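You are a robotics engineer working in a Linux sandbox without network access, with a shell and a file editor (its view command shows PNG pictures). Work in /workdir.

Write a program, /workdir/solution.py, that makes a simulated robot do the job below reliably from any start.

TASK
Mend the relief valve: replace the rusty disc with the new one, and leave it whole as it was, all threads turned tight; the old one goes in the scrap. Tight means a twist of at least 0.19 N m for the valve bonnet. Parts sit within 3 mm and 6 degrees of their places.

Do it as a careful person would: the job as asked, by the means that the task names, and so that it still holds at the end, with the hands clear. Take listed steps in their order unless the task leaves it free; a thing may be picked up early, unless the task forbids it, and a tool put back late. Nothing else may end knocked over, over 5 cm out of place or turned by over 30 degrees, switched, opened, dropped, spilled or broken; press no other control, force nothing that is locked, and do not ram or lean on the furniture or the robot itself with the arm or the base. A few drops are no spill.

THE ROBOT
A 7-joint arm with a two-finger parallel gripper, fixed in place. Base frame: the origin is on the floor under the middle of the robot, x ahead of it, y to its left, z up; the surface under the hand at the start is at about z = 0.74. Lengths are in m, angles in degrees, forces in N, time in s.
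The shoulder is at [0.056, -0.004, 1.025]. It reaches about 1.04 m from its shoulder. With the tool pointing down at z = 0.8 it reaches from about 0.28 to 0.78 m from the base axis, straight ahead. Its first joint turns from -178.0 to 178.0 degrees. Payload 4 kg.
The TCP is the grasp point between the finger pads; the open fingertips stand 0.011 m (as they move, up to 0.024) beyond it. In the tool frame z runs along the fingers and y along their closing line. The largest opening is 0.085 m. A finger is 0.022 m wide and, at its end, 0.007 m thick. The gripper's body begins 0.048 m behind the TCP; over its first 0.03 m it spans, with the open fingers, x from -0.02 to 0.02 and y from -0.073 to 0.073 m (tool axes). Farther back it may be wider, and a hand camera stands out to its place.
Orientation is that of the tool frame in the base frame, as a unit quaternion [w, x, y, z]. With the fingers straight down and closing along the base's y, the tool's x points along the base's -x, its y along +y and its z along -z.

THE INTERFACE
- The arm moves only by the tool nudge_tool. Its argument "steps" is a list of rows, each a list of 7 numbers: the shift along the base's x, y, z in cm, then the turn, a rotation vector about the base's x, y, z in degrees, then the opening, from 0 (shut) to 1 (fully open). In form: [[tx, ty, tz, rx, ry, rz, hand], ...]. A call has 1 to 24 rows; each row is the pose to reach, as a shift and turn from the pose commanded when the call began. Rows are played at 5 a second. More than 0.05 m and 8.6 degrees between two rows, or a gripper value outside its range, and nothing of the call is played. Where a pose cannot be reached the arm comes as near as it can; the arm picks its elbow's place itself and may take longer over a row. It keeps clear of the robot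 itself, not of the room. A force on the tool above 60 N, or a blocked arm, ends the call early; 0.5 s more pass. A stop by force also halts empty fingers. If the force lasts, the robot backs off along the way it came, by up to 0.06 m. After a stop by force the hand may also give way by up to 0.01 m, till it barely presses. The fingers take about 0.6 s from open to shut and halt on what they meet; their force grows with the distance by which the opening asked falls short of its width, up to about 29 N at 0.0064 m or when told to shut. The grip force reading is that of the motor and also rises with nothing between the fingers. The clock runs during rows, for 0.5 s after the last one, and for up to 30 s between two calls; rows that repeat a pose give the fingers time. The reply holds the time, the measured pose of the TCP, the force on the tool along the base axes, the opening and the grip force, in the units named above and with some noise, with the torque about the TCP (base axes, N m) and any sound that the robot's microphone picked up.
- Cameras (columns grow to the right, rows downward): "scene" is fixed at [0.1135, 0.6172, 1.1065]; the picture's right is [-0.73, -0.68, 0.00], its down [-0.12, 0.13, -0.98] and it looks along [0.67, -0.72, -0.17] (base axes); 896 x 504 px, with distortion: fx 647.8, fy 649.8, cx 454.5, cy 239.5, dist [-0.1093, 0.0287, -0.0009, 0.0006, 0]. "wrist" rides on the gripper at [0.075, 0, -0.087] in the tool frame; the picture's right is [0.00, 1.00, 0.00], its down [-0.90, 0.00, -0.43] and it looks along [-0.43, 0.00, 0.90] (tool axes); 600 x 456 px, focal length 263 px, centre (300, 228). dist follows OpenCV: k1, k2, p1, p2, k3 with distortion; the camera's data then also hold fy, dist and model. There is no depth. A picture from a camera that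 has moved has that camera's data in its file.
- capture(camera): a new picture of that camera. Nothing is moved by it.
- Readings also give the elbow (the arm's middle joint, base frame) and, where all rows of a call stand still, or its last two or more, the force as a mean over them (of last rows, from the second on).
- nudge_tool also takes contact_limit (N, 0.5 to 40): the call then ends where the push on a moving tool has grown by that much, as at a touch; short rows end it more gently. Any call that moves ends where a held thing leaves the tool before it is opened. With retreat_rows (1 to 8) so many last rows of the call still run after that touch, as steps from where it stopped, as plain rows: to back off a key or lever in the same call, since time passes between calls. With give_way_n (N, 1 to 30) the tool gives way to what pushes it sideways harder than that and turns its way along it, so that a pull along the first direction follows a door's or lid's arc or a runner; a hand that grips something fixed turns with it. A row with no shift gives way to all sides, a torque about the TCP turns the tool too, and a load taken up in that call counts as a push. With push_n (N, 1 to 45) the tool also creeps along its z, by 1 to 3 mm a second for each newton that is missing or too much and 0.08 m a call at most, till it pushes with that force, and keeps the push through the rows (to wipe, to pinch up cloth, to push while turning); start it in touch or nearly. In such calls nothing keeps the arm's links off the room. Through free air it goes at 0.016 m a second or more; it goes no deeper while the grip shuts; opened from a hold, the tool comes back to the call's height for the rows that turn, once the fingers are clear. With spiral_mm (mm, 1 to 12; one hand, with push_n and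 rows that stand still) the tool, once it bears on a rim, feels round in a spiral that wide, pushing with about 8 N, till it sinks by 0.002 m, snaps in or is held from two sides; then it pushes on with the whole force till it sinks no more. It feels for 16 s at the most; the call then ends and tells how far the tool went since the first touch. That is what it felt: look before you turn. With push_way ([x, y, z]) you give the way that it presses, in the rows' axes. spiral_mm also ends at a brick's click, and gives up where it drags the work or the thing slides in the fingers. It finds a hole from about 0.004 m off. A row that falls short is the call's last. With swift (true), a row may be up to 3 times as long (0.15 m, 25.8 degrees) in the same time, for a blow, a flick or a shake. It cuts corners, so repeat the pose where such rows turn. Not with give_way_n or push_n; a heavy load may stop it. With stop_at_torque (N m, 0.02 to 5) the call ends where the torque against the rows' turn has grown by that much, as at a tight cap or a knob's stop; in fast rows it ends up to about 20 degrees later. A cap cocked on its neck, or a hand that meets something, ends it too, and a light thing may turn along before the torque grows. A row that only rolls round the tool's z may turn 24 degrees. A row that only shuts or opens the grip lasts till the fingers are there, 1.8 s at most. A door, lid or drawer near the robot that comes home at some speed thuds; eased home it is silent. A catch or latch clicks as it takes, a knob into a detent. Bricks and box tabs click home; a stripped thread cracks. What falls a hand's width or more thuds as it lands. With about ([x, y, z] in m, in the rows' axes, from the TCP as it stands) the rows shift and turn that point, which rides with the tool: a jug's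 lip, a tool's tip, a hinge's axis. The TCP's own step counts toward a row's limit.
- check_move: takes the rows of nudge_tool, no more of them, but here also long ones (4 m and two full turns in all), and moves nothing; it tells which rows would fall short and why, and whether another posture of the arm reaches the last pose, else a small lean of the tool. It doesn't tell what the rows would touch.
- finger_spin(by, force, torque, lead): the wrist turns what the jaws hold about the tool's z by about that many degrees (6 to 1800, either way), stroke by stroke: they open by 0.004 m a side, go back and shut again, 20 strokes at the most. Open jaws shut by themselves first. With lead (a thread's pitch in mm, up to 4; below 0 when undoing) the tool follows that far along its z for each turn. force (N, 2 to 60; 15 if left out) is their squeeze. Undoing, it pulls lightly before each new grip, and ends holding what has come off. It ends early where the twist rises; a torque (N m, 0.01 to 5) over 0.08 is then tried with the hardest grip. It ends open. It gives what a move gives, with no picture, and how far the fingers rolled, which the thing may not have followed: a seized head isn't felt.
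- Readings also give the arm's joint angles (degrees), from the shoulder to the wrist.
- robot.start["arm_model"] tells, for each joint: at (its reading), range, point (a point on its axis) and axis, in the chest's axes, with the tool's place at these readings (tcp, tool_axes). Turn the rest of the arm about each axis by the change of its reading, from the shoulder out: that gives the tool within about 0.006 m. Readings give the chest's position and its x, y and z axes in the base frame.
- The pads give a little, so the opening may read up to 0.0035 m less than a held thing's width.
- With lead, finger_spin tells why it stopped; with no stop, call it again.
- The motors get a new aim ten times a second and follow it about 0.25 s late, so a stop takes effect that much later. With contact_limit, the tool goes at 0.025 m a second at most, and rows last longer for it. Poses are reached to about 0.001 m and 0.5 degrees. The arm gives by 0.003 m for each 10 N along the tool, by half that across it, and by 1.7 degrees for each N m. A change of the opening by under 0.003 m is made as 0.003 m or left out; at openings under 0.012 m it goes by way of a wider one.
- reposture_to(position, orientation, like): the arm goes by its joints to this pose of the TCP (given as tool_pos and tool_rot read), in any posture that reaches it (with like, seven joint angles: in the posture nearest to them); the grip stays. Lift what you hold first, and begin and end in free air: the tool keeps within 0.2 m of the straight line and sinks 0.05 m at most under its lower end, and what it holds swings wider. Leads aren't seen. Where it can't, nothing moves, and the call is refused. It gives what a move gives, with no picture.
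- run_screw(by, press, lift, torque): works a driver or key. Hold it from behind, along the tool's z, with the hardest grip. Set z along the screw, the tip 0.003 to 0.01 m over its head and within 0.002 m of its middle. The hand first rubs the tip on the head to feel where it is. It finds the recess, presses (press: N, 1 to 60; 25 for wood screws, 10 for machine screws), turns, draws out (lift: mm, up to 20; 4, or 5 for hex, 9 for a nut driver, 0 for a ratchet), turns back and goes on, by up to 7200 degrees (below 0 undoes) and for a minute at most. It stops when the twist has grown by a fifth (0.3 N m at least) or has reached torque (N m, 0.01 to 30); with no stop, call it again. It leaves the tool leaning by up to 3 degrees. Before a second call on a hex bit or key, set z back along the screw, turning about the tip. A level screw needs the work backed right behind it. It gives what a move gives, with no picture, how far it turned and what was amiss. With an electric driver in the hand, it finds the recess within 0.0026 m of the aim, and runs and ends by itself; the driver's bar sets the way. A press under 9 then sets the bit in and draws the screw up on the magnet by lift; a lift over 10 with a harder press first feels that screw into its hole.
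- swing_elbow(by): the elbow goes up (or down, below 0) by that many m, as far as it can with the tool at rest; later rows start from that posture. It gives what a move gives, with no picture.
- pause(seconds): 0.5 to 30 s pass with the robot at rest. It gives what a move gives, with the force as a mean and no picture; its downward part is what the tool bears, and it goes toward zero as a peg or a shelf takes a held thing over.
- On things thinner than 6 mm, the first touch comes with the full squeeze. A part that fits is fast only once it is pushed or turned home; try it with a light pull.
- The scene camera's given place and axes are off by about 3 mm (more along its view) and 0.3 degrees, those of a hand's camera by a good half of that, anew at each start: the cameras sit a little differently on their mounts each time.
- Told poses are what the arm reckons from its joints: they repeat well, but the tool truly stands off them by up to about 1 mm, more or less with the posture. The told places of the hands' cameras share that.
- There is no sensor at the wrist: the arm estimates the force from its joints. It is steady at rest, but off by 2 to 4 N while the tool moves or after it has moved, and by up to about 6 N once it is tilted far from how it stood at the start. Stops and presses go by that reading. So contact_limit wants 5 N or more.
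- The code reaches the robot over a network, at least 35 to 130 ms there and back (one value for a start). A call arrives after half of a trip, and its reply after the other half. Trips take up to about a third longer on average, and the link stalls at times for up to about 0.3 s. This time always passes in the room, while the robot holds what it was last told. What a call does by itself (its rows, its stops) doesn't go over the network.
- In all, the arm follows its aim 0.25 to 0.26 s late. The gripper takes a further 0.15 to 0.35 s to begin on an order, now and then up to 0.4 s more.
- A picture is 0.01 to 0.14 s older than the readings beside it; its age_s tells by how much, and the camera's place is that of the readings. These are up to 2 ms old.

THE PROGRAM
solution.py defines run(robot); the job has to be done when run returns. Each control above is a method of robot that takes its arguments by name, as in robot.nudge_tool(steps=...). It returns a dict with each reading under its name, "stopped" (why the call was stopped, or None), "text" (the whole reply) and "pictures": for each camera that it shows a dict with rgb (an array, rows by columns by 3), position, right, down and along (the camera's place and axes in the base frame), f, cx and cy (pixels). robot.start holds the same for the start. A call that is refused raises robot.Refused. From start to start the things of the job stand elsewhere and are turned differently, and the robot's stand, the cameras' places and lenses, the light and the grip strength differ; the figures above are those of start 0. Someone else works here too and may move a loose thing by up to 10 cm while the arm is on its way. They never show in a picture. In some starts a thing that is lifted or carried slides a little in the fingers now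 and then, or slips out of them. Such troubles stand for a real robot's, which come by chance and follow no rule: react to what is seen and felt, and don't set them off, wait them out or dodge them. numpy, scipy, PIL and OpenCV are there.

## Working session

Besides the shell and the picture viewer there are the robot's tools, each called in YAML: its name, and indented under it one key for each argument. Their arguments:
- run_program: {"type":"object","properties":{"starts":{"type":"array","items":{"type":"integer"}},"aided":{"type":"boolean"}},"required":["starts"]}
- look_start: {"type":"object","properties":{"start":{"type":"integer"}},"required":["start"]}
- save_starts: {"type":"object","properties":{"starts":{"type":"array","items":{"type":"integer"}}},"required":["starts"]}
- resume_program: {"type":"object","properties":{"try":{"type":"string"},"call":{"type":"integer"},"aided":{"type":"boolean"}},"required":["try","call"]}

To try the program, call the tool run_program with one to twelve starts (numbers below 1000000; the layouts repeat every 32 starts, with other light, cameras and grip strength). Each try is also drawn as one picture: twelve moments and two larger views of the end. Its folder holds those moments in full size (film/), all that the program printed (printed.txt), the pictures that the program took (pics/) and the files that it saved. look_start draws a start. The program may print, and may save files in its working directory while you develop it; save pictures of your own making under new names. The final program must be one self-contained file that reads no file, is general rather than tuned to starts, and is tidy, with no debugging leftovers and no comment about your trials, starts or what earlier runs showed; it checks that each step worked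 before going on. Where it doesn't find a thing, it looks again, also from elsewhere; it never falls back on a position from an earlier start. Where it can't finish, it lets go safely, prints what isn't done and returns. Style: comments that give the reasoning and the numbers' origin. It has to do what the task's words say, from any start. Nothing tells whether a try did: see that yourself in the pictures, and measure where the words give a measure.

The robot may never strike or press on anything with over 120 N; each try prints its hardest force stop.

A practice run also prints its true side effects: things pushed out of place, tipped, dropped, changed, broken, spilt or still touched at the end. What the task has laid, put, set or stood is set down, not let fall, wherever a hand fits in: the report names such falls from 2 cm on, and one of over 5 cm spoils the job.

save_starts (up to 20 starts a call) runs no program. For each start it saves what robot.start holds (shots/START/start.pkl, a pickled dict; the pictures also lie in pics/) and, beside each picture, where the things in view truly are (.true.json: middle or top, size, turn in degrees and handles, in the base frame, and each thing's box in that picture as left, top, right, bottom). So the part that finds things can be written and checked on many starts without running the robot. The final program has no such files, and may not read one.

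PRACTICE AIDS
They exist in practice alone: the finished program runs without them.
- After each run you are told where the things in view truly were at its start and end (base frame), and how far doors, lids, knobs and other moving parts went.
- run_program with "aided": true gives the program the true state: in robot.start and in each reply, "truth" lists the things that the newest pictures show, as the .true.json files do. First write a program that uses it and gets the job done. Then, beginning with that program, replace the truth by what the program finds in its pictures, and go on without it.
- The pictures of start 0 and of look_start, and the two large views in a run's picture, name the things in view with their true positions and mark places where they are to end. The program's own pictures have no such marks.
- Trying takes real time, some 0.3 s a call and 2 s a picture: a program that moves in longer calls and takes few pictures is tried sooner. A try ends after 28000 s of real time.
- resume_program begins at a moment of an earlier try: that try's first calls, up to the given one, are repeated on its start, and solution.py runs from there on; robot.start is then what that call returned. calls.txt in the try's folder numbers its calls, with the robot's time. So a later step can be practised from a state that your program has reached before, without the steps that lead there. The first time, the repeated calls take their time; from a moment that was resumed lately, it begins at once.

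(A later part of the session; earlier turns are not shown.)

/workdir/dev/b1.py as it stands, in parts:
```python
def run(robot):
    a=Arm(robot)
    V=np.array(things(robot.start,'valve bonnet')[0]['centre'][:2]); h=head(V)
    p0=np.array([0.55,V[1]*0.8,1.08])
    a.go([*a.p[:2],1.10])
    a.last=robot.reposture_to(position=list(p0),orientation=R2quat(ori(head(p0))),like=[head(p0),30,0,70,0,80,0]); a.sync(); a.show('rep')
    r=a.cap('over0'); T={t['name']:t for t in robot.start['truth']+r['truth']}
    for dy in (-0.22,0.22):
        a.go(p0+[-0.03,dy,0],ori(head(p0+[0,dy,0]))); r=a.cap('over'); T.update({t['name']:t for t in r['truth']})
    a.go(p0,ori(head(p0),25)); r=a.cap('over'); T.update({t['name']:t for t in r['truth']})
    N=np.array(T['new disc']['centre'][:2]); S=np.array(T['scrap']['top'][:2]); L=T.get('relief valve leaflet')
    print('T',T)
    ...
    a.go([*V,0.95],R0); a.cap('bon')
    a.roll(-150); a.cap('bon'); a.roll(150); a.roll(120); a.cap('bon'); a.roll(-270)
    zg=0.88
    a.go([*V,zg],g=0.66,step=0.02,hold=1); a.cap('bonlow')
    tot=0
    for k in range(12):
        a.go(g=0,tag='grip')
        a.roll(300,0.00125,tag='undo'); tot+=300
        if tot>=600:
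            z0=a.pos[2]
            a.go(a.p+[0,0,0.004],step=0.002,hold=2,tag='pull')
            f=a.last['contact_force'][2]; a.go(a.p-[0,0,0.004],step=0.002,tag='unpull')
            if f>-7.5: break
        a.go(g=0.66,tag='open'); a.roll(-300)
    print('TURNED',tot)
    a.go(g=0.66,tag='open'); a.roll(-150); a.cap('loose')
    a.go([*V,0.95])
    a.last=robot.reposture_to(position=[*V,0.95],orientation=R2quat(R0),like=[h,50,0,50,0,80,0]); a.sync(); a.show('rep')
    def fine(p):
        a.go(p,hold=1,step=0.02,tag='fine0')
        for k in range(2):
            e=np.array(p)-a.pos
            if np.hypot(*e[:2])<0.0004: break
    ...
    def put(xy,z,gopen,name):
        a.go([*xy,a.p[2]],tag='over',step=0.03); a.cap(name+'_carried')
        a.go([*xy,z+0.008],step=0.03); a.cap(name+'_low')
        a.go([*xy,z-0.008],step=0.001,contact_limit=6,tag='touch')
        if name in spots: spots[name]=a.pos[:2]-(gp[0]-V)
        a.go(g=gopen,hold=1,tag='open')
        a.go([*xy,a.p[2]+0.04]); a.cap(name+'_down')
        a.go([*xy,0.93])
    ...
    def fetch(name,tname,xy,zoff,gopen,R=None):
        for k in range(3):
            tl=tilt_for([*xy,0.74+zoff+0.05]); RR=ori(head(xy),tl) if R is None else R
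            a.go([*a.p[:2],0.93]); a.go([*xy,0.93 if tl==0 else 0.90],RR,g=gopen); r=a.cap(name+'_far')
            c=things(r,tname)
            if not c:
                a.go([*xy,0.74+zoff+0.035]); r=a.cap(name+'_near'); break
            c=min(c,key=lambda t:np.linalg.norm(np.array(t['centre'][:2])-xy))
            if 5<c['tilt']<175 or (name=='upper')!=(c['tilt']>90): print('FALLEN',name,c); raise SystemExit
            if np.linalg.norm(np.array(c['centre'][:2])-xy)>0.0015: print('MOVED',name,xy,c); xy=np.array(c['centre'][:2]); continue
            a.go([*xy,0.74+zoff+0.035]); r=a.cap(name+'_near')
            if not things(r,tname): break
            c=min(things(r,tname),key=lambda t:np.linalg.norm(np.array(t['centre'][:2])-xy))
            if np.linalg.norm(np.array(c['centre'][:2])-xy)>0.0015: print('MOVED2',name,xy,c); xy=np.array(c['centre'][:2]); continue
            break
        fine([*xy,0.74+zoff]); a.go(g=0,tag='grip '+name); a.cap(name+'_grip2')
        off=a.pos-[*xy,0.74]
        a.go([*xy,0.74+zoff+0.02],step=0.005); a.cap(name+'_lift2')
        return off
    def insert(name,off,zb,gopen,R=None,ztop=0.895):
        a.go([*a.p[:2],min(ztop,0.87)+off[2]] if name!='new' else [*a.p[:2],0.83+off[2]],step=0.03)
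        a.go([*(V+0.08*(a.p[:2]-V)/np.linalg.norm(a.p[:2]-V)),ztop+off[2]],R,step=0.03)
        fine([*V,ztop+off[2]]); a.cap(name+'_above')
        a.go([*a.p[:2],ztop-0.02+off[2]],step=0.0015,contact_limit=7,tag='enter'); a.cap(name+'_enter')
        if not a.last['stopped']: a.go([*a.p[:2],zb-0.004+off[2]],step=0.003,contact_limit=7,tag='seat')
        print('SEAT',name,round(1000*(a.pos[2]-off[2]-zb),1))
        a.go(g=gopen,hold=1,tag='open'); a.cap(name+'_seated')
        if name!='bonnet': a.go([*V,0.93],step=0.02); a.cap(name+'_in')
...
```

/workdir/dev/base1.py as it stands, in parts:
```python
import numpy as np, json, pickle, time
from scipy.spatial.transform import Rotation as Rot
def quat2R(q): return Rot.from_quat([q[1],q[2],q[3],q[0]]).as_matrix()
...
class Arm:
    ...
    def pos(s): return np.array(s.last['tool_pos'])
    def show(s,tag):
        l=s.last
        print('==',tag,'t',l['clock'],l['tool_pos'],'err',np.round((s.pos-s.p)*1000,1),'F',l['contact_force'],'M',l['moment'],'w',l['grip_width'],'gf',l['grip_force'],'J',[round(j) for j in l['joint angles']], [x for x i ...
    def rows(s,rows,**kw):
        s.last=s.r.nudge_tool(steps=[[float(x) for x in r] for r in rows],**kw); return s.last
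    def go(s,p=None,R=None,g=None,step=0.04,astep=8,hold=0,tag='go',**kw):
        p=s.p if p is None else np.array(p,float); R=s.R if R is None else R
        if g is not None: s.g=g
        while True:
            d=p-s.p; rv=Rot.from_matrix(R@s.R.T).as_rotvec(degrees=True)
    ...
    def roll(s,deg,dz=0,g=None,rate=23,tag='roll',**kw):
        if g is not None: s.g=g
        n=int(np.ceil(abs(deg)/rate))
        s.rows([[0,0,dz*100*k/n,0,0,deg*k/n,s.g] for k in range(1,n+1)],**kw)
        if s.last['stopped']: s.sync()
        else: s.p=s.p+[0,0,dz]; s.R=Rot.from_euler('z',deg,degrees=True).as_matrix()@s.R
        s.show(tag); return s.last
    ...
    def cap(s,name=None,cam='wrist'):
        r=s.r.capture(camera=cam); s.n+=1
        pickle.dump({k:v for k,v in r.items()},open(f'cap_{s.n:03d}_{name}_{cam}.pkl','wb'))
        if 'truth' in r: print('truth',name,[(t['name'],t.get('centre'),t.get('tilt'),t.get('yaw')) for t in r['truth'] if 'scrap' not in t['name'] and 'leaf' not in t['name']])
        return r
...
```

run_program:
  starts: [0,1,2,4,9,19]
  aided: true

```text
start 0: the program ran to its end; ended at 413 s after 299 calls; force stops 0; side effects: none; picture: runs/007_start0/film.png
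truly, at the start (base frame, m): new disc middle [0.705, 0.163, 0.792], turned 19.0 degrees; valve bonnet middle [0.73, 0.05, 0.858], turned -90.0 degrees; scrap top [0.74, -0.26, 0.744], turned -90.0 degrees
truly, at the end (base frame, m): new disc middle [0.808, -0.13, 0.751], turned -62.0 degrees; valve bonnet middle [0.73, 0.05, 0.858], turned -88.0 degrees; scrap top [0.74, -0.26, 0.744], turned -90.0 degrees; relief valve leaflet middle [1.058, 0.061, 0.873], turned -87.0 degrees; scrap tray middle [0.74, -0.26, 0.755], turned -90.0 degrees
, 0.03] w 0.0564 gf 0.0 J [-8, 66, -52, 38, 46, 89, 134] ['stops so far: 11']
== grip t 381.3 [0.7294, 0.0504, 0.8874] err [-0.6  0.4 -0.6] F [3.5, 0.0, -1.0] M [0.27, 0.19, 0.03] w 0.0428 gf 28.7 J [-8, 66, -52, 38, 46, 89, 134] ['mean force: [2.58, -0.34, -0.93]', 'stops so far: 11']
== press t 382.3 [0.7294, 0.0504, 0.8874] err [-0.6  0.4  0.4] F [3.5, -0.1, 0.1] M [0.33, 0.2, 0.02] w 0.0428 gf 28.9 J [-8, 66, -52, 38, 46, 89, 134] ['stops so far: 11']
== do t 387.8 [0.7293, 0.0497, 0.8862] err [-0.7 -0.3  0.4] F [1.0, -1.9, 1.9] M [0.31, -0.09, -0.02] w 0.0428 gf 28.5 J [17, 62, 46, 41, -39, 87, -135] ['stops so far: 11']
truth screw [('new disc', [0.808, -0.13, 0.751], 96, -62.0), ('valve bonnet', [0.73, 0.05, 0.858], 0, -49.0)]
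== open t 389.0 [0.7292, 0.0495, 0.8851] err [-0.8 -0.5 -0.7] F [0.4, -1.9, 0.1] M [0.29, -0.02, 0.0] w 0.0564 gf 0.1 J [17, 62, 46, 41, -39, 87, -135] ['mean force: [0.45, -1.8, 1.06]', 'stops so far: 11']
== roll t 394.5 [0.7289, 0.0494, 0.8859] err [-1.1 -0.6  0.1] F [0.5, -0.6, -0.5] M [0.12, 0.15, -0.03] w 0.0564 gf 0.1 J [-8, 65, -48, 38, 43, 88, 135] ['stops so far: 11']
== grip t 396.4 [0.7293, 0.0505, 0.8859] err [-0.7  0.5  0.1] F [3.2, 1.0, -0.3] M [0.13, 0.09, -0.02] w 0.042 gf 28.3 J [-8, 65, -48, 38, 43, 87, 135] ['mean force: [1.96, 0.36, -0.31]', 'stops so far: 11']
== do t 397.9 [0.7292, 0.0512, 0.8857] err [0. 0. 0.] F [-0.4, -0.4, -0.9] M [0.31, 0.02, -0.44] w 0.042 gf 28.8 J [-2, 61, -23, 39, 19, 83, 107] ['stops so far: 11', 'stopped in row 3: the torque grew by the amount asked; the commanded pose is now the measured one']
truth screw [('new disc', [0.808, -0.13, 0.751], 96, -62.0), ('valve bonnet', [0.73, 0.05, 0.858], 0, -84.0)]
== open t 399.2 [0.7299, 0.0502, 0.8854] err [ 0.7 -1.  -0.3] F [0.1, -1.6, -0.3] M [0.24, 0.03, -0.2] w 0.056 gf 0.1 J [-2, 61, -23, 39, 19, 83, 108] ['mean force: [-0.58, -0.98, -0.65]', 'stops so far: 11']
== spin t 411.7 [0.7297, 0.05, 0.8852] err [0. 0. 0.] F [1.2, -0.8, -1.4] M [0.18, 0.13, -0.18] w 0.064 gf 0.1 J [-2, 61, -22, 39, 19, 83, 104] ['mean force: [1.05, -0.71, -1.53]', 'stops so far: 11', 'fingers rolled: 2.0', 'strokes: 2', 'stopped: the twist at the wrist rose to the torque asked for']
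== go t 412.7 [0.7299, 0.0507, 0.9501] err [-0.1  0.7  0.1] F [0.3, -1.5, -0.9] M [0.32, 0.0, -0.05] w 0.064 gf 0.0 J [-1, 60, -22, 29, 18, 93, 105] ['stops so far: 11']
truth end [('new disc', [0.808, -0.13, 0.751], 96, -62.0), ('valve bonnet', [0.73, 0.05, 0.858], 0, -88.0)]

start 1: the program crashed; ended at 212 s after 153 calls; force stops 0; side effects: relief disc is still touched; picture: runs/007_start1/film.png
truly, at the start (base frame, m): new disc middle [0.6, 0.112, 0.792], turned -165.0 degrees; valve bonnet middle [0.72, 0.05, 0.858], turned 90.0 degrees; scrap top [0.71, 0.36, 0.744], turned 90.0 degrees; relief valve leaflet middle [0.392, -0.044, 0.873], turned 91.0 degrees
truly, at the end (base frame, m): new disc middle [0.598, 0.11, 0.879], turned -165.0 degrees; valve bonnet middle [0.72, 0.05, 0.86], turned -17.0 degrees; scrap top [0.71, 0.36, 0.744], turned 90.0 degrees; relief valve leaflet middle [0.392, -0.044, 0.873], turned 91.0 degrees; scrap tray middle [0.71, 0.36, 0.755], turned 90.0 degrees
] ['stops so far: 12']
== grip new t 208.9 [0.6003, 0.1117, 0.825] err [-0.6 -2.5 -3. ] F [-0.4, -0.1, 1.6] M [0.06, -0.04, -0.16] w 0.0069 gf 31.1 J [21, 46, 17, 81, -16, 55, 12] ['mean force: [-0.34, 0.21, 1.71]', 'stops so far: 12']
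truth new_grip2 [('new disc', [0.6, 0.112, 0.792], 0, -165.0), ('valve bonnet', [0.72, 0.05, 0.86], 0, -17.0)]
== go t 210.6 [0.5994, 0.1097, 0.8453] err [-0.6 -2.3 -2.7] F [-0.8, 0.6, -0.4] M [0.01, -0.13, -0.16] w 0.0069 gf 30.7 J [21, 44, 18, 81, -15, 58, 12] ['stops so far: 12']
truth new_lift2 [('new disc', [0.599, 0.11, 0.812], 0, -165.0), ('valve bonnet', [0.72, 0.05, 0.86], 0, -17.0)]
solution.py:174: RuntimeWarning: invalid value encountered in arccos
  tl=np.degrees(np.arccos(-a.R[2,2]))
== go t 211.9 [0.5985, 0.1097, 0.9124] err [-1.5 -2.3 -2.6] F [0.3, 0.7, -0.7] M [-0.02, 0.06, -0.06] w 0.0069 gf 30.9 J [21, 40, 18, 76, -13, 67, 10] ['stops so far: 12']
  r = _umath_linalg.det(a, signature=signature)
Traceback (most recent call last):
  File "solution.py", line 175, in run
    insert('new',off,0.784,0.4,ori(h,tl),0.82)
    ~~~~~~^^^^^^^^^^^^^^^^^^^^^^^^^^^^^^^^^^^^
  File "solution.py", line 165, in insert
    a.go([*(V+0.08*(a.p[:2]-V)/np.linalg.norm(a.p[:2]-V)),ztop+off[2]],R,step=0.03)
    ~~~~^^^^^^^^^^^^^^^^^^^^^^^^^^^^^^^^^^^^^^^^^^^^^^^^^^^^^^^^^^^^^^^^^^^^^^^^^^^
  File "solution.py", line 27, in go
    d=p-s.p; rv=Rot.from_matrix(R@s.R.T).as_rotvec(degrees=True)
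                ~~~~~~~~~~~~~~~^^^^^^^^^
  File "scipy/spatial/transform/_rotation.pyx", line 1159, in scipy.spatial.transform._rotation.Rotation.from_matrix
numpy.linalg.LinAlgError: SVD did not converge

start 2: the program ran to its end; ended at 202 s after 144 calls; force stops 0; side effects: none; picture: runs/007_start2/film.png
truly, at the start (base frame, m): new disc middle [0.542, 0.095, 0.792], turned 53.0 degrees; valve bonnet middle [0.72, -0.15, 0.858], turned 90.0 degrees; scrap top [0.71, 0.16, 0.744], turned 90.0 degrees; scrap tray middle [0.71, 0.16, 0.755], turned 90.0 degrees
truly, at the end (base frame, m): new disc middle [0.482, 0.14, 0.75], turned 53.0 degrees; valve bonnet middle [0.72, -0.15, 0.86], turned 168.0 degrees; scrap top [0.71, 0.16, 0.744], turned 90.0 degrees; scrap tray middle [0.71, 0.16, 0.755], turned 90.0 degrees; relief valve leaflet middle [0.433, -0.229, 0.873], turned 83.0 degrees
[0.7147, -0.0726, 0.9497] err [0. 0. 0.] F [0.8, -2.6, 0.1] M [0.3, 0.24, 0.16] w 0.0 gf 19.4 J [-2, 54, 14, 38, -11, 88, -2] ['stops so far: 5', 'stopped in row 3: the held thing left the tool; the commanded pose is now the measured one']
== over t 187.7 [0.6905, 0.1544, 0.9486] err [ 0.  -1.2 -1.1] F [-0.7, -1.0, -0.2] M [0.22, -0.07, -0.1] w 0.0 gf 19.1 J [18, 52, 14, 42, -10, 86, -22] ['stops so far: 5']
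truth old_carried [('new disc', [0.482, 0.14, 0.75], 97, 53.0), ('valve bonnet', [0.72, -0.15, 0.86], 0, -166.0)]
== go t 189.2 [0.6903, 0.1539, 0.8424] err [-0.2 -1.7 -0.6] F [0.1, -2.6, -0.1] M [0.38, 0.12, 0.16] w 0.0 gf 19.2 J [19, 57, 13, 53, -11, 71, -21] ['stops so far: 5']
truth old_low [('new disc', [0.482, 0.14, 0.75], 97, 53.0), ('valve bonnet', [0.72, -0.15, 0.86], 0, -166.0)]
== touch t 193.0 [0.6907, 0.1541, 0.8264] err [ 0.2 -1.5 -0.6] F [0.0, -2.0, 0.2] M [0.33, 0.02, 0.13] w 0.0 gf 19.3 J [19, 58, 12, 54, -11, 69, -21] ['stops so far: 5']
== open t 194.4 [0.6907, 0.1541, 0.8264] err [ 0.2 -1.5 -0.6] F [0.0, -1.8, 0.1] M [0.31, 0.02, 0.14] w 0.0339 gf 0.1 J [19, 58, 12, 54, -11, 69, -21] ['mean force: [-0.05, -1.99, 0.13]', 'stops so far: 5']
== go t 195.9 [0.6902, 0.1544, 0.8662] err [-0.3 -1.2 -0.8] F [-0.3, -1.3, -0.8] M [0.3, -0.08, 0.06] w 0.0339 gf 0.0 J [18, 55, 13, 52, -11, 74, -21] ['stops so far: 5']
truth old_down [('new disc', [0.482, 0.14, 0.75], 97, 53.0), ('valve bonnet', [0.72, -0.15, 0.86], 0, -166.0)]
== go t 196.9 [0.69, 0.1551, 0.9295] err [-0.5 -0.5 -0.5] F [-0.4, -1.7, -1.5] M [0.29, 0.07, 0.0] w 0.0339 gf 0.1 J [18, 53, 13, 45, -10, 83, -22] ['stops so far: 5']
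== go t 199.2 [0.7238, -0.1168, 0.908] err [ 3.8 33.2  8. ] F [-6.7, 33.0, 11.1] M [-0.42, 0.1, -0.27] w 0.0311 gf 0.0 J [-8, 59, 12, 37, -12, 85, 3] ['stops so far: 5']
truth empty [('new disc', [0.482, 0.14, 0.75], 97, 53.0), ('valve bonnet', [0.72, -0.15, 0.86], 0, 162.0)]
== go t 200.0 [0.7177, -0.1591, 0.9292] err [-2.3 -9.1 -0.8] F [-0.1, -6.1, -0.5] M [0.84, 0.11, 0.19] w 0.0375 gf 0.4 J [-10, 59, 13, 31, -11, 90, 4] ['stops so far: 5']
== go t 202.3 [0.5411, 0.095, 0.9287] err [-0.9  0.  -1.3] F [0.9, -0.9, -1.2] M [0.23, 0.18, 0.1] w 0.0339 gf 0.1 J [15, 30, 6, 88, -4, 62, 4] ['stops so far: 5']
truth new_far [('new disc', [0.482, 0.14, 0.75], 97, 53.0), ('valve bonnet', [0.72, -0.15, 0.86], 0, 168.0)]
FALLEN new {'name': 'new disc', 'centre': [0.482, 0.14, 0.75], 'size': [0.029, 0.029, 0.103], 'yaw': 53.0, 'tilt': 97, 'foot_top_z': [0.729, 0.77]}

start 4: the program ran to its end; ended at 447 s after 316 calls; force stops 2, the hardest at 63 N; side effects: none; picture: runs/007_start4/film.png
truly, at the start (base frame, m): new disc middle [0.62, 0.295, 0.792], turned -122.0 degrees; valve bonnet middle [0.68, 0.2, 0.858], turned -90.0 degrees; scrap top [0.69, -0.11, 0.744], turned -90.0 degrees
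truly, at the end (base frame, m): new disc middle [0.773, 0.232, 0.754], turned -80.0 degrees; valve bonnet middle [0.68, 0.2, 0.858], turned -90.0 degrees; scrap top [0.69, -0.11, 0.744], turned -90.0 degrees; relief valve leaflet middle [0.929, 0.237, 0.873], turned -101.0 degrees; scrap tray middle [0.69, -0.11, 0.755], turned -90.0 degrees
4, -58, 50, 49, 85, 128] ['stops so far: 12, the hardest at 63 N']
== grip t 411.9 [0.6705, 0.2017, 0.8857] err [-9.5  1.7  1.2] F [4.4, 7.9, -2.1] M [0.24, 0.08, -0.01] w 0.0428 gf 27.3 J [0, 64, -58, 50, 49, 85, 128] ['mean force: [3.75, 6.16, -2.19]', 'stops so far: 12, the hardest at 63 N']
== do t 418.7 [0.6776, 0.1974, 0.8857] err [-2.4 -2.6  2.4] F [15.2, 4.8, -2.1] M [0.25, -0.18, -0.08] w 0.042 gf 25.2 J [25, 54, 20, 52, -16, 76, -142] ['stops so far: 12, the hardest at 63 N']
truth screw [('new disc', [0.773, 0.232, 0.754], 102, -80.0), ('valve bonnet', [0.68, 0.2, 0.858], 0, 3.0)]
== open t 420.4 [0.6776, 0.1973, 0.8856] err [-2.4 -2.7  2.3] F [0.4, 0.2, -2.1] M [0.11, 0.08, -0.13] w 0.0559 gf 0.0 J [25, 54, 20, 51, -16, 76, -142] ['mean force: [0.34, 0.17, -1.96]', 'stops so far: 12, the hardest at 63 N']
== roll t 425.9 [0.6706, 0.1953, 0.8831] err [-9.4 -4.7 -0.2] F [1.4, -0.9, -2.7] M [0.17, 0.18, 0.08] w 0.0559 gf 0.0 J [-2, 66, -65, 50, 56, 88, 126] ['stops so far: 12, the hardest at 63 N']
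== grip t 427.7 [0.6711, 0.2014, 0.8849] err [-8.9  1.4  1.6] F [4.7, 5.7, -1.4] M [0.19, -0.03, 0.06] w 0.0428 gf 27.0 J [-1, 66, -65, 50, 56, 88, 125] ['mean force: [4.17, 4.4, -2.45]', 'stops so far: 12, the hardest at 63 N']
== do t 432.8 [0.6798, 0.2014, 0.8847] err [0. 0. 0.] F [2.5, -0.3, -1.9] M [0.02, 0.19, -0.26] w 0.042 gf 25.1 J [21, 54, 9, 50, -8, 76, -102] ['stops so far: 12, the hardest at 63 N', 'stopped in row 22: the torque grew by the amount asked; the commanded pose is now the measured one']
truth screw [('new disc', [0.773, 0.232, 0.754], 102, -80.0), ('valve bonnet', [0.68, 0.2, 0.858], 0, -88.0)]
== open t 434.1 [0.6795, 0.2037, 0.8848] err [-0.3  2.3  0.1] F [1.0, 0.6, -1.4] M [0.06, 0.19, 0.0] w 0.0559 gf 0.0 J [22, 54, 9, 49, -8, 76, -102] ['mean force: [1.32, -0.03, -2.09]', 'stops so far: 12, the hardest at 63 N']
== spin t 446.2 [0.68, 0.2042, 0.8852] err [0. 0. 0.] F [0.8, 0.8, -2.4] M [0.07, 0.22, -0.09] w 0.064 gf 0.1 J [22, 55, 10, 49, -9, 76, -104] ['mean force: [0.79, 0.81, -2.41]', 'stops so far: 12, the hardest at 63 N', 'fingers rolled: 1.0', 'strokes: 2', 'stopped: the twist at the wrist rose to the torque asked for']
== go t 447.3 [0.6801, 0.1991, 0.9508] err [ 0.1 -0.9  0.8] F [-0.2, -0.6, -3.4] M [0.15, -0.05, -0.21] w 0.064 gf 0.1 J [21, 52, 10, 41, -8, 86, -104] ['stops so far: 12, the hardest at 63 N']
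truth end [('new disc', [0.773, 0.232, 0.754], 102, -80.0), ('valve bonnet', [0.68, 0.2, 0.858], 0, -90.0)]

start 9: the program ran to its end; ended at 382 s after 296 calls; force stops 2, the hardest at 62 N; side effects: none; picture: runs/007_start9/film.png
truly, at the start (base frame, m): new disc middle [0.817, 0.036, 0.792], turned 40.0 degrees; valve bonnet middle [0.73, 0.1, 0.858], turned -90.0 degrees; scrap top [0.74, -0.21, 0.744], turned -90.0 degrees
truly, at the end (base frame, m): new disc middle [0.769, 0.307, 0.75], turned 10.0 degrees; valve bonnet middle [0.73, 0.1, 0.861], turned -153.0 degrees; scrap top [0.74, -0.21, 0.744], turned -90.0 degrees; relief valve leaflet middle [1.04, 0.21, 0.873], turned -91.0 degrees; scrap tray middle [0.74, -0.21, 0.755], turned -90.0 degrees
stopped in row 22: the force on the tool changed by as much as was asked; the commanded pose now lies on the row's line, as far along as the tool got"]
SEAT bonnet 9.8
== open t 359.7 [0.7276, 0.1008, 0.945] err [-9.  -0.5 -0.2] F [-0.7, 0.9, -0.7] M [-0.08, -0.13, -0.1] w 0.0564 gf 0.1 J [10, 58, 5, 32, -4, 90, 2] ['mean force: [-0.81, 1.28, -0.26]', 'stops so far: 16, the hardest at 62 N']
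truth bonnet_seated [('new disc', [0.769, 0.307, 0.75], 97, 10.0), ('valve bonnet', [0.73, 0.1, 0.861], 0, 14.0)]
== go t 360.9 [0.7208, 0.0986, 0.8883] err [-9.2 -1.4  0.3] F [-0.1, 1.3, 0.2] M [-0.04, -0.05, 0.1] w 0.0564 gf 0.1 J [10, 58, 4, 42, -4, 80, 2] ['stops so far: 16, the hardest at 62 N']
== roll t 363.9 [0.7208, 0.0982, 0.8881] err [-9.2 -1.8  0.1] F [-0.1, 1.4, -0.4] M [-0.04, 0.0, -0.04] w 0.0564 gf 0.1 J [-5, 66, -53, 39, 46, 89, 134] ['stops so far: 16, the hardest at 62 N']
== grip t 365.8 [0.7222, 0.103, 0.8888] err [-7.8  3.   0.8] F [2.0, 5.7, -0.1] M [-0.02, -0.2, -0.09] w 0.0428 gf 33.4 J [-4, 66, -53, 38, 46, 89, 134] ['mean force: [1.82, 4.53, -0.18]', 'stops so far: 16, the hardest at 62 N']
== press t 366.9 [0.7221, 0.103, 0.8888] err [-7.9  3.   1.8] F [2.0, 5.4, 1.1] M [0.05, -0.19, -0.1] w 0.0428 gf 33.4 J [-4, 66, -53, 38, 46, 89, 134] ['stops so far: 16, the hardest at 62 N']
== do t 369.3 [0.7293, 0.109, 0.8887] err [0. 0. 0.] F [2.1, 2.6, -1.0] M [-0.24, -0.08, -0.04] w 0.0423 gf 32.7 J [6, 60, -9, 38, 7, 82, 85] ['stops so far: 16, the hardest at 62 N', 'stopped in row 4: the torque grew by the amount asked; the commanded pose is now the measured one']
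truth screw [('new disc', [0.769, 0.307, 0.75], 97, 10.0), ('valve bonnet', [0.73, 0.1, 0.861], 0, 25.0)]
== open t 370.7 [0.7286, 0.1087, 0.8885] err [-0.7 -0.3 -0.2] F [-0.6, 1.2, -1.1] M [-0.23, -0.1, -0.03] w 0.0559 gf 0.0 J [6, 60, -9, 38, 7, 82, 85] ['mean force: [0.48, 1.72, -1.47]', 'stops so far: 16, the hardest at 62 N']
== spin t 380.4 [0.7327, 0.0913, 0.889] err [0. 0. 0.] F [-0.1, 0.6, -1.0] M [-0.07, 0.03, -0.19] w 0.0639 gf 0.1 J [12, 60, 17, 38, -16, 83, -84] ['mean force: [-0.29, -0.02, -0.55]', 'stops so far: 16, the hardest at 62 N', 'fingers rolled: 180.0', 'strokes: 2']
== go t 381.4 [0.7294, 0.0997, 0.9507] err [-0.6 -0.3  0.7] F [-1.3, 1.1, -1.2] M [-0.11, -0.12, -0.17] w 0.0639 gf 0.1 J [12, 58, 17, 30, -16, 92, -87] ['stops so far: 16, the hardest at 62 N']
truth end [('new disc', [0.769, 0.307, 0.75], 97, 10.0), ('valve bonnet', [0.73, 0.1, 0.861], 0, -153.0)]

start 19: the program ran to its end; ended at 426 s after 313 calls; force stops 5, the hardest at 105 N; side effects: none; picture: runs/007_start19/film.png
truly, at the start (base frame, m): new disc middle [0.816, 0.154, 0.792], turned -149.0 degrees; valve bonnet middle [0.68, 0.25, 0.858], turned -90.0 degrees; scrap top [0.69, -0.06, 0.744], turned -90.0 degrees
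truly, at the end (base frame, m): new disc middle [0.854, 0.187, 0.75], turned -91.0 degrees; valve bonnet middle [0.68, 0.25, 0.858], turned -90.0 degrees; scrap top [0.69, -0.06, 0.744], turned -90.0 degrees; relief valve leaflet middle [1.007, 0.143, 0.873], turned -83.0 degrees; scrap tray middle [0.69, -0.06, 0.755], turned -90.0 degrees
 65, -51, 40, 45, 87, 134] ['stops so far: 16, the hardest at 105 N']
== grip t 395.5 [0.6796, 0.2503, 0.8853] err [-0.4  0.3 -0.5] F [-1.3, 0.8, 0.6] M [-0.1, -0.25, 0.06] w 0.0425 gf 27.8 J [9, 65, -51, 40, 45, 87, 133] ['mean force: [-1.47, 0.57, 0.62]', 'stops so far: 16, the hardest at 105 N']
== do t 401.0 [0.68, 0.2504, 0.8841] err [ 0.   0.4 -0.4] F [-1.1, 0.5, 1.6] M [0.02, -0.2, 0.04] w 0.0425 gf 26.9 J [37, 63, 51, 43, -44, 87, -133] ['stops so far: 16, the hardest at 105 N']
truth screw [('new disc', [0.854, 0.187, 0.75], 97, -91.0), ('valve bonnet', [0.68, 0.25, 0.858], 0, -63.0)]
== open t 402.3 [0.68, 0.2504, 0.8842] err [ 0.   0.4 -0.3] F [-0.8, 0.6, 1.5] M [-0.02, -0.24, 0.09] w 0.0562 gf 0.1 J [37, 63, 51, 43, -44, 87, -133] ['mean force: [-0.74, 0.57, 1.46]', 'stops so far: 16, the hardest at 105 N']
== roll t 407.8 [0.6806, 0.25, 0.8846] err [0.6 0.  0.1] F [-0.4, 1.5, 1.4] M [-0.16, -0.16, 0.0] w 0.0562 gf 0.1 J [7, 68, -60, 40, 54, 90, 131] ['stops so far: 16, the hardest at 105 N']
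== grip t 409.5 [0.6801, 0.2502, 0.8837] err [ 0.1  0.2 -0.8] F [-0.4, 1.4, 1.4] M [-0.18, -0.05, 0.14] w 0.0428 gf 27.6 J [7, 68, -60, 40, 53, 90, 131] ['mean force: [-0.26, 1.58, 1.43]', 'stops so far: 16, the hardest at 105 N']
== do t 411.1 [0.6796, 0.2505, 0.8834] err [0. 0. 0.] F [-0.4, 0.4, 0.5] M [0.22, -0.12, -0.14] w 0.0425 gf 26.3 J [13, 61, -30, 40, 26, 83, 101] ['stops so far: 16, the hardest at 105 N', 'stopped in row 4: the torque grew by the amount asked; the commanded pose is now the measured one']
truth screw [('new disc', [0.854, 0.187, 0.75], 97, -91.0), ('valve bonnet', [0.68, 0.25, 0.858], 0, -90.0)]
== open t 412.4 [0.6798, 0.2502, 0.8834] err [ 0.2 -0.3  0. ] F [0.0, 0.0, 0.7] M [0.23, -0.08, -0.04] w 0.0562 gf 0.1 J [13, 61, -30, 40, 26, 83, 101] ['mean force: [-0.1, 0.14, 0.56]', 'stops so far: 16, the hardest at 105 N']
== spin t 424.4 [0.6797, 0.2503, 0.8833] err [0. 0. 0.] F [0.2, 1.1, 0.9] M [0.0, -0.04, 0.01] w 0.0641 gf 0.1 J [13, 61, -30, 40, 26, 83, 101] ['mean force: [0.14, 1.07, 0.88]', 'stops so far: 16, the hardest at 105 N', 'fingers rolled: 0.0', 'strokes: 2', 'stopped: the twist at the wrist rose to the torque asked for']
== go t 425.4 [0.6797, 0.2501, 0.9497] err [-0.3  0.1 -0.3] F [-1.4, 0.7, 0.2] M [0.01, -0.3, 0.12] w 0.0641 gf 0.0 J [15, 60, -30, 31, 25, 93, 104] ['stops so far: 16, the hardest at 105 N']
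truth end [('new disc', [0.854, 0.187, 0.75], 97, -91.0), ('valve bonnet', [0.68, 0.25, 0.858], 0, -90.0)]
```

```bash
cd /workdir/runs; for s in 0 1 2 4 9 19; do echo "#### $s"; grep -E 'pull|TURNED|truth loose|truth bonnet_(lift|carried|down)|== grip (up|sp|lo|gu|old|new)|left the tool|SEAT' 007_start$s/printed.txt | sed -E 's/J \[[^]]*\]//; s/M \[[^]]*\]//; s/; the commanded.*//' | cut -c1-170 | head -14; done
```

```text
#### 0
== pull t 63.4 [0.7301, 0.0502, 0.8833] err [ 0.1  0.2 -3.2] F [0.2, 0.3, -6.8]  w 0.0428 gf 28.4  ['mean force: [0.48, 0.51, -5.45]']
== unpull t 65.2 [0.7301, 0.0502, 0.8833] err [0.1 0.2 0.8] F [-1.2, -0.2, 2.7]  w 0.0428 gf 29.0  []
TURNED 600
truth loose [('new disc', [0.705, 0.163, 0.792], 0, 19.0), ('valve bonnet', [0.73, 0.05, 0.86], 0, 139.0)]
truth loose [('new disc', [0.705, 0.163, 0.792], 0, 19.0), ('valve bonnet', [0.73, 0.05, 0.86], 0, 139.0)]
truth bonnet_lift [('new disc', [0.705, 0.163, 0.792], 0, 19.0), ('valve bonnet', [0.73, 0.05, 0.86], 0, 139.0)]
== over t 83.3 [0.657, 0.045, 0.9003] err [0. 0. 0.] F [-0.3, -0.5, -0.6]  w 0.0 gf 22.7  ['stops so far: 1', 'stopped in row 3: the held thing left the tool
truth bonnet_carried [('new disc', [0.705, 0.163, 0.792], 0, 19.0), ('valve bonnet', [0.73, 0.05, 0.86], 0, 140.0)]
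truth bonnet_down [('new disc', [0.705, 0.163, 0.792], 0, 19.0), ('valve bonnet', [0.73, 0.05, 0.86], 0, 140.0)]
== grip upper t 98.7 [0.7298, 0.0501, 0.8973] err [-0.2  0.1  0.3] F [0.0, -0.8, 0.5]  w 0.0424 gf 28.8  ['mean force: [0.05, -0.97, 0.6]', 'stops so far: 1']
== over t 103.0 [0.6892, -0.038, 0.9229] err [0. 0. 0.] F [0.8, 0.1, 0.0]  w 0.0 gf 23.4  ['stops so far: 1', 'stopped in row 4: the held thing left the tool
== grip spring t 119.1 [0.7303, 0.05, 0.8724] err [0.3 0.  0.4] F [0.2, 0.0, -0.7]  w 0.0428 gf 29.0  ['mean force: [0.05, 0.14, -0.65]', 'stops so far: 1']
== over t 124.2 [0.6731, -0.0075, 0.881] err [0. 0. 0.] F [1.5, -0.1, -0.2]  w 0.0 gf 23.2  ['stops so far: 2', 'stopped in row 3: the held thing left the tool
== grip lower t 141.7 [0.729, 0.05, 0.8725] err [-1.   0.   0.1] F [-1.5, 0.1, 3.3]  w 0.0424 gf 28.9  ['mean force: [-1.82, 0.15, 3.15]', 'stops so far: 2']
#### 1
== pull t 58.3 [0.7219, 0.0498, 0.883] err [ 1.9 -0.2 -3.5] F [4.6, 1.4, -3.0]  w 0.0423 gf 30.5  ['mean force: [4.83, 1.6, -2.76]']
== unpull t 59.3 [0.7219, 0.0498, 0.883] err [ 1.9 -0.2  0.5] F [3.7, 1.3, 2.6]  w 0.0423 gf 31.3  []
TURNED 600
truth loose [('new disc', [0.6, 0.112, 0.792], 0, -165.0), ('valve bonnet', [0.72, 0.05, 0.86], 0, -29.0)]
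truth loose [('new disc', [0.6, 0.112, 0.792], 0, -165.0), ('valve bonnet', [0.72, 0.05, 0.86], 0, -29.0)]
truth bonnet_lift [('new disc', [0.6, 0.112, 0.792], 0, -165.0), ('valve bonnet', [0.72, 0.05, 0.86], 0, -29.0)]
truth bonnet_carried [('new disc', [0.6, 0.112, 0.792], 0, -165.0), ('valve bonnet', [0.72, 0.05, 0.86], 0, -24.0)]
truth bonnet_down [('new disc', [0.6, 0.112, 0.792], 0, -165.0), ('valve bonnet', [0.72, 0.05, 0.86], 0, -35.0)]
== grip upper t 88.8 [0.7203, 0.0495, 0.8946] err [ 0.3 -0.5 -2.4] F [-1.0, -1.1, 0.0]  w 0.0428 gf 30.3  ['mean force: [-0.39, -0.65, 0.32]', 'stops so far: 3']
== over t 92.9 [0.6679, 0.1171, 0.9194] err [0. 0. 0.] F [-0.3, 0.4, 0.7]  w 0.0 gf 23.1  ['stops so far: 3', 'stopped in row 4: the held thing left the tool
== grip spring t 111.8 [0.7202, 0.0495, 0.8722] err [ 0.2 -0.5  0.2] F [-0.1, 0.3, 1.5]  w 0.0428 gf 30.8  ['mean force: [0.08, 0.37, 1.38]', 'stops so far: 3']
== over t 116.8 [0.6721, -0.025, 0.881] err [0. 0. 0.] F [0.7, 1.1, 1.3]  w 0.0 gf 24.8  ['stops so far: 4', 'stopped in row 4: the held thing left the tool
== grip lower t 135.0 [0.7197, 0.0494, 0.8712] err [-0.3 -0.6 -0.1] F [0.2, 1.6, 3.7]  w 0.0428 gf 30.5  ['mean force: [-0.08, 1.21, 3.72]', 'stops so far: 4']
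== grip guide t 156.4 [0.7225, 0.0496, 0.8717] err [ 2.5 -0.4 -0.2] F [-4.2, -0.6, 3.8]  w 0.0423 gf 31.0  ['mean force: [-3.7, -0.13, 3.63]', 'stops so far: 7']
#### 2
== pull t 59.0 [0.7208, -0.1504, 0.8835] err [ 0.8 -0.4 -3. ] F [5.0, -2.2, -6.3]  w 0.0428 gf 24.8  ['mean force: [4.91, -2.39, -6.37]']
== unpull t 59.9 [0.7208, -0.1504, 0.8835] err [ 0.8 -0.4  1. ] F [4.1, -2.2, -2.6]  w 0.0428 gf 24.8  []
TURNED 600
truth loose [('new disc', [0.542, 0.095, 0.792], 0, 53.0), ('valve bonnet', [0.72, -0.15, 0.86], 0, -36.0)]
truth loose [('new disc', [0.542, 0.095, 0.792], 0, 53.0), ('valve bonnet', [0.72, -0.15, 0.86], 0, -36.0)]
truth bonnet_lift [('new disc', [0.542, 0.095, 0.792], 0, 53.0), ('valve bonnet', [0.72, -0.15, 0.86], 0, -35.0)]
== over t 75.2 [0.6566, -0.2233, 0.9112] err [0. 0. 0.] F [-0.8, 0.0, -0.1]  w 0.0 gf 20.4  ['stops so far: 1', 'stopped in row 4: the held thing left the tool
truth bonnet_carried [('new disc', [0.542, 0.095, 0.792], 0, 53.0), ('valve bonnet', [0.72, -0.15, 0.861], 0, 103.0)]
truth bonnet_down [('new disc', [0.542, 0.095, 0.792], 0, 53.0), ('valve bonnet', [0.72, -0.15, 0.861], 0, 103.0)]
== grip upper t 88.8 [0.7199, -0.1498, 0.8967] err [-0.1  0.2 -0.3] F [0.0, -0.8, 0.2]  w 0.042 gf 25.2  ['mean force: [-0.11, -0.98, 0.27]', 'stops so far: 1']
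== over t 92.5 [0.68, -0.0757, 0.9226] err [0. 0. 0.] F [0.4, -1.2, -0.5]  w 0.0 gf 19.4  ['stops so far: 1', 'stopped in row 3: the held thing left the tool
== grip spring t 109.1 [0.72, -0.15, 0.8718] err [ 0.   0.  -0.2] F [0.8, -0.5, 2.6]  w 0.0428 gf 24.6  ['mean force: [0.76, -0.37, 2.24]', 'stops so far: 1']
== over t 113.6 [0.6809, -0.0725, 0.8878] err [0. 0. 0.] F [0.3, -1.3, 0.9]  w 0.0 gf 20.3  ['stops so far: 2', 'stopped in row 3: the held thing left the tool
== grip lower t 131.8 [0.7197, -0.15, 0.8717] err [-0.3  0.   0.2] F [-0.2, -1.0, 2.3]  w 0.0428 gf 25.1  ['mean force: [-0.9, -1.15, 2.32]', 'stops so far: 2']
#### 4
== pull t 57.1 [0.68, 0.1998, 0.8835] err [ 0.  -0.2 -3. ] F [1.5, -0.6, -8.2]  w 0.0424 gf 26.9  ['mean force: [1.91, -0.49, -7.42]']
== unpull t 58.2 [0.68, 0.1998, 0.8835] err [ 0.  -0.2  1. ] F [0.0, -0.5, -3.4]  w 0.0424 gf 26.4  []
== pull t 74.0 [0.68, 0.1999, 0.8848] err [ 0.  -0.1 -2.9] F [2.3, -1.7, -7.0]  w 0.0428 gf 26.8  ['mean force: [2.35, -1.72, -6.96]']
== unpull t 75.0 [0.68, 0.1999, 0.8848] err [ 0.  -0.1  1.1] F [1.1, -2.3, -3.1]  w 0.0428 gf 26.4  []
TURNED 900
truth loose [('new disc', [0.62, 0.295, 0.792], 0, -122.0), ('valve bonnet', [0.68, 0.2, 0.862], 0, 89.0)]
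truth loose [('new disc', [0.62, 0.295, 0.792], 0, -122.0), ('valve bonnet', [0.68, 0.2, 0.862], 0, 89.0)]
== go t 91.9 [0.6823, 0.2034, 1.0128] err [0. 0. 0.] F [-0.2, 0.0, 0.5]  w 0.0 gf 21.2  ['stopped in row 6: the held thing left the tool
truth bonnet_lift [('new disc', [0.62, 0.295, 0.792], 0, -122.0), ('valve bonnet', [0.68, 0.2, 0.862], 0, 86.0)]
truth bonnet_carried [('new disc', [0.62, 0.295, 0.792], 0, -122.0), ('valve bonnet', [0.68, 0.2, 0.862], 0, 86.0)]
truth bonnet_down [('new disc', [0.62, 0.295, 0.792], 0, -122.0), ('valve bonnet', [0.68, 0.2, 0.862], 0, 86.0)]
== grip upper t 111.4 [0.6795, 0.1998, 0.8867] err [ -0.5  -0.2 -10.3] F [-1.5, 1.4, -1.0]  w 0.042 gf 26.3  ['mean force: [-0.62, 1.03, -1.04]']
== over t 115.3 [0.645, 0.1215, 0.9125] err [0. 0. 0.] F [0.1, -0.5, -1.3]  w 0.0043 gf 2.4  ['stopped in row 4: the held thing left the tool
== grip spring t 131.7 [0.6805, 0.2, 0.8733] err [0.5 0.  1.3] F [-0.3, -0.8, 1.3]  w 0.0428 gf 26.7  ['mean force: [-0.56, -1.13, 1.36]']
#### 9
== pull t 59.0 [0.7305, 0.0998, 0.884] err [ 0.5 -0.2 -2.5] F [-0.3, 0.6, -6.9]  w 0.0428 gf 33.6  ['mean force: [0.23, 0.83, -5.76]']
== unpull t 60.0 [0.7305, 0.0998, 0.884] err [ 0.5 -0.2  1.5] F [-1.8, 0.5, -2.5]  w 0.0428 gf 33.9  []
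TURNED 600
truth loose [('new disc', [0.817, 0.036, 0.792], 0, 40.0), ('valve bonnet', [0.73, 0.1, 0.86], 0, 143.0)]
truth loose [('new disc', [0.817, 0.036, 0.792], 0, 40.0), ('valve bonnet', [0.73, 0.1, 0.86], 0, 143.0)]
truth bonnet_lift [('new disc', [0.817, 0.036, 0.792], 0, 40.0), ('valve bonnet', [0.73, 0.1, 0.86], 0, 144.0)]
== over t 77.2 [0.6567, 0.0941, 0.8949] err [0. 0. 0.] F [0.0, 0.4, -0.6]  w 0.0 gf 27.1  ['stops so far: 1', 'stopped in row 3: the held thing left the tool
truth bonnet_carried [('new disc', [0.817, 0.036, 0.792], 0, 40.0), ('valve bonnet', [0.73, 0.1, 0.86], 0, 140.0)]
truth bonnet_down [('new disc', [0.817, 0.036, 0.792], 0, 40.0), ('valve bonnet', [0.73, 0.1, 0.86], 0, 140.0)]
== grip upper t 92.2 [0.7297, 0.1, 0.8973] err [-0.3  0.   0.3] F [-1.0, -0.3, 0.7]  w 0.0423 gf 34.0  ['mean force: [-1.16, -0.29, 0.7]', 'stops so far: 1']
== over t 96.2 [0.6926, 0.0157, 0.9251] err [0. 0. 0.] F [-2.1, 0.7, -0.2]  w 0.0 gf 2.7  ['stops so far: 1', 'stopped in row 4: the held thing left the tool
== grip spring t 112.1 [0.7306, 0.1, 0.8726] err [0.6 0.  0.6] F [1.2, 0.3, 3.2]  w 0.0421 gf 33.9  ['mean force: [-0.06, 0.42, 3.45]', 'stops so far: 1']
== over t 117.3 [0.6765, 0.2135, 0.8793] err [0. 0. 0.] F [0.4, 0.3, 0.6]  w 0.0 gf 25.0  ['stops so far: 2', 'stopped in row 5: the held thing left the tool
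== grip lower t 137.6 [0.7187, 0.1056, 0.8953] err [ 0.1 -5.2  3.8] F [-8.6, -2.7, 9.3]  w 0.0453 gf 10.6  ['mean force: [-8.55, -2.47, 8.61]', 'stops so far: 3, the hard
#### 19
== pull t 60.3 [0.6801, 0.25, 0.882] err [ 0.1  0.  -4.5] F [-0.2, 1.0, -9.7]  w 0.0421 gf 27.6  ['mean force: [0.16, 1.06, -8.39]']
== unpull t 61.4 [0.6801, 0.25, 0.882] err [ 0.1  0.  -0.5] F [-2.1, 0.4, -3.2]  w 0.0421 gf 27.9  []
== pull t 76.8 [0.6804, 0.2501, 0.8834] err [ 0.4  0.1 -4.3] F [2.7, -1.0, -5.8]  w 0.0428 gf 27.3  ['mean force: [2.6, -1.08, -5.83]']
== unpull t 77.8 [0.6804, 0.2501, 0.8834] err [ 0.4  0.1 -0.3] F [1.6, -1.7, -0.9]  w 0.0428 gf 27.5  []
TURNED 900
truth loose [('new disc', [0.816, 0.154, 0.792], 0, -149.0), ('valve bonnet', [0.68, 0.25, 0.862], 0, 90.0)]
truth loose [('new disc', [0.816, 0.154, 0.792], 0, -149.0), ('valve bonnet', [0.68, 0.25, 0.862], 0, 90.0)]
truth bonnet_lift [('new disc', [0.816, 0.154, 0.792], 0, -149.0), ('valve bonnet', [0.68, 0.25, 0.862], 0, 89.0)]
== over t 94.5 [0.6068, 0.2488, 0.8987] err [0. 0. 0.] F [-0.4, 0.9, 1.9]  w 0.0 gf 20.7  ['stops so far: 1', 'stopped in row 3: the held thing left the tool
truth bonnet_carried [('new disc', [0.816, 0.154, 0.792], 0, -149.0), ('valve bonnet', [0.68, 0.25, 0.861], 0, 57.0)]
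truth bonnet_down [('new disc', [0.816, 0.154, 0.792], 0, -149.0), ('valve bonnet', [0.68, 0.25, 0.861], 0, 57.0)]
== grip upper t 112.2 [0.6797, 0.2503, 0.8968] err [-0.3  0.3 -0.2] F [0.0, 0.5, 2.2]  w 0.0428 gf 27.5  ['mean force: [0.29, 0.7, 0.66]', 'stops so far: 1']
== over t 116.3 [0.647, 0.1793, 0.9212] err [0. 0. 0.] F [0.9, 1.4, 1.0]  w 0.0 gf 22.4  ['stops so far: 1', 'stopped in row 3: the held thing left the tool
== grip spring t 134.1 [0.6797, 0.2502, 0.8732] err [-0.3  0.2  1.2] F [-1.9, 0.5, 2.7]  w 0.0428 gf 27.6  ['mean force: [-1.51, 0.43, 2.42]', 'stops so far: 1']
```

```bash
cd /workdir/dev; python3 - <<'EOF'
s=open('base1.py').read()
s=s.replace("import numpy as np, json, pickle, time\n","""import numpy as np, json, pickle, time, builtins
_log=open('log.txt','w',buffering=1)
def print(*a): builtins.print(*a,file=_log)
say=builtins.print
class Abort(Exception): pass
""")
s=s.replace("""        s.last=s.r.nudge_tool(steps=[[float(x) for x in r] for r in rows],**kw); return s.last""","""        s.last=s.r.nudge_tool(steps=[[float(x) for x in r] for r in rows],**kw)
        st=s.last['stopped'] or ''
        if st and 'as much as was asked' not in st and 'torque grew' not in st:
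            s.show('ABORT'); say('ABORT',s.last['clock'],s.last['tool_pos'],st[:60],s.n); s.cap('abort'); s.cap('abort','scene'); s.r.pause(seconds=2); s.cap('abort'); raise Abort
        return s.last""")
open('base1.py','w').write(s)
s=open('b1.py').read()
s=s.replace("def run(robot):","def run(robot):\n    try: run2(robot)\n    except Abort: pass\ndef run2(robot):")
i=s.index("        if tot>=600:"); j=s.index("        a.go(g=0.66,tag='open'); a.roll(-300)")
s=s[:i]+"""        if tot>=900:
            z0=a.pos[2]; p0=a.p.copy()
            a.go(a.p+[0,0,0.008],step=0.002,hold=1,tag='pull')
            dz=a.pos[2]-z0; a.go(p0,step=0.002,tag='unpull')
            print('PULL',tot,dz)
            if dz>0.005: break
"""+s[j:]
s=s.replace("np.degrees(np.arccos(-a.R[2,2]))","np.degrees(np.arccos(min(1,-a.R[2,2])))")
s=s.replace("print('SEAT',name,round(1000*(a.pos[2]-off[2]-zb),1))","e=round(1000*(a.pos[2]-off[2]-zb),1); say('SEAT',name,e,end='; ')\n        if e>4: a.cap('stuck'); a.cap('stuck','scene'); raise Abort")
s=s.replace("print('TURNED',tot)","say('TURNED',tot,end='; ')").replace("print('MOVED","say('MOVED").replace("print('FALLEN","say('FALLEN")
s=s.replace("        if name in spots: spots","        say('put',name,round(1000*(a.pos[2]-z),1),end='; ')\n        if name in spots: spots")
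s=s.replace("        off=a.pos-[*xy,0.74]\n","        off=a.pos-[*xy,0.74]\n        if a.last['grip_width']<0.004: say('MISSED',name); raise Abort\n")
open('b1.py','w').write(s)
EOF
cat base1.py b1.py > ../solution.py
```

```text
(no output)
```

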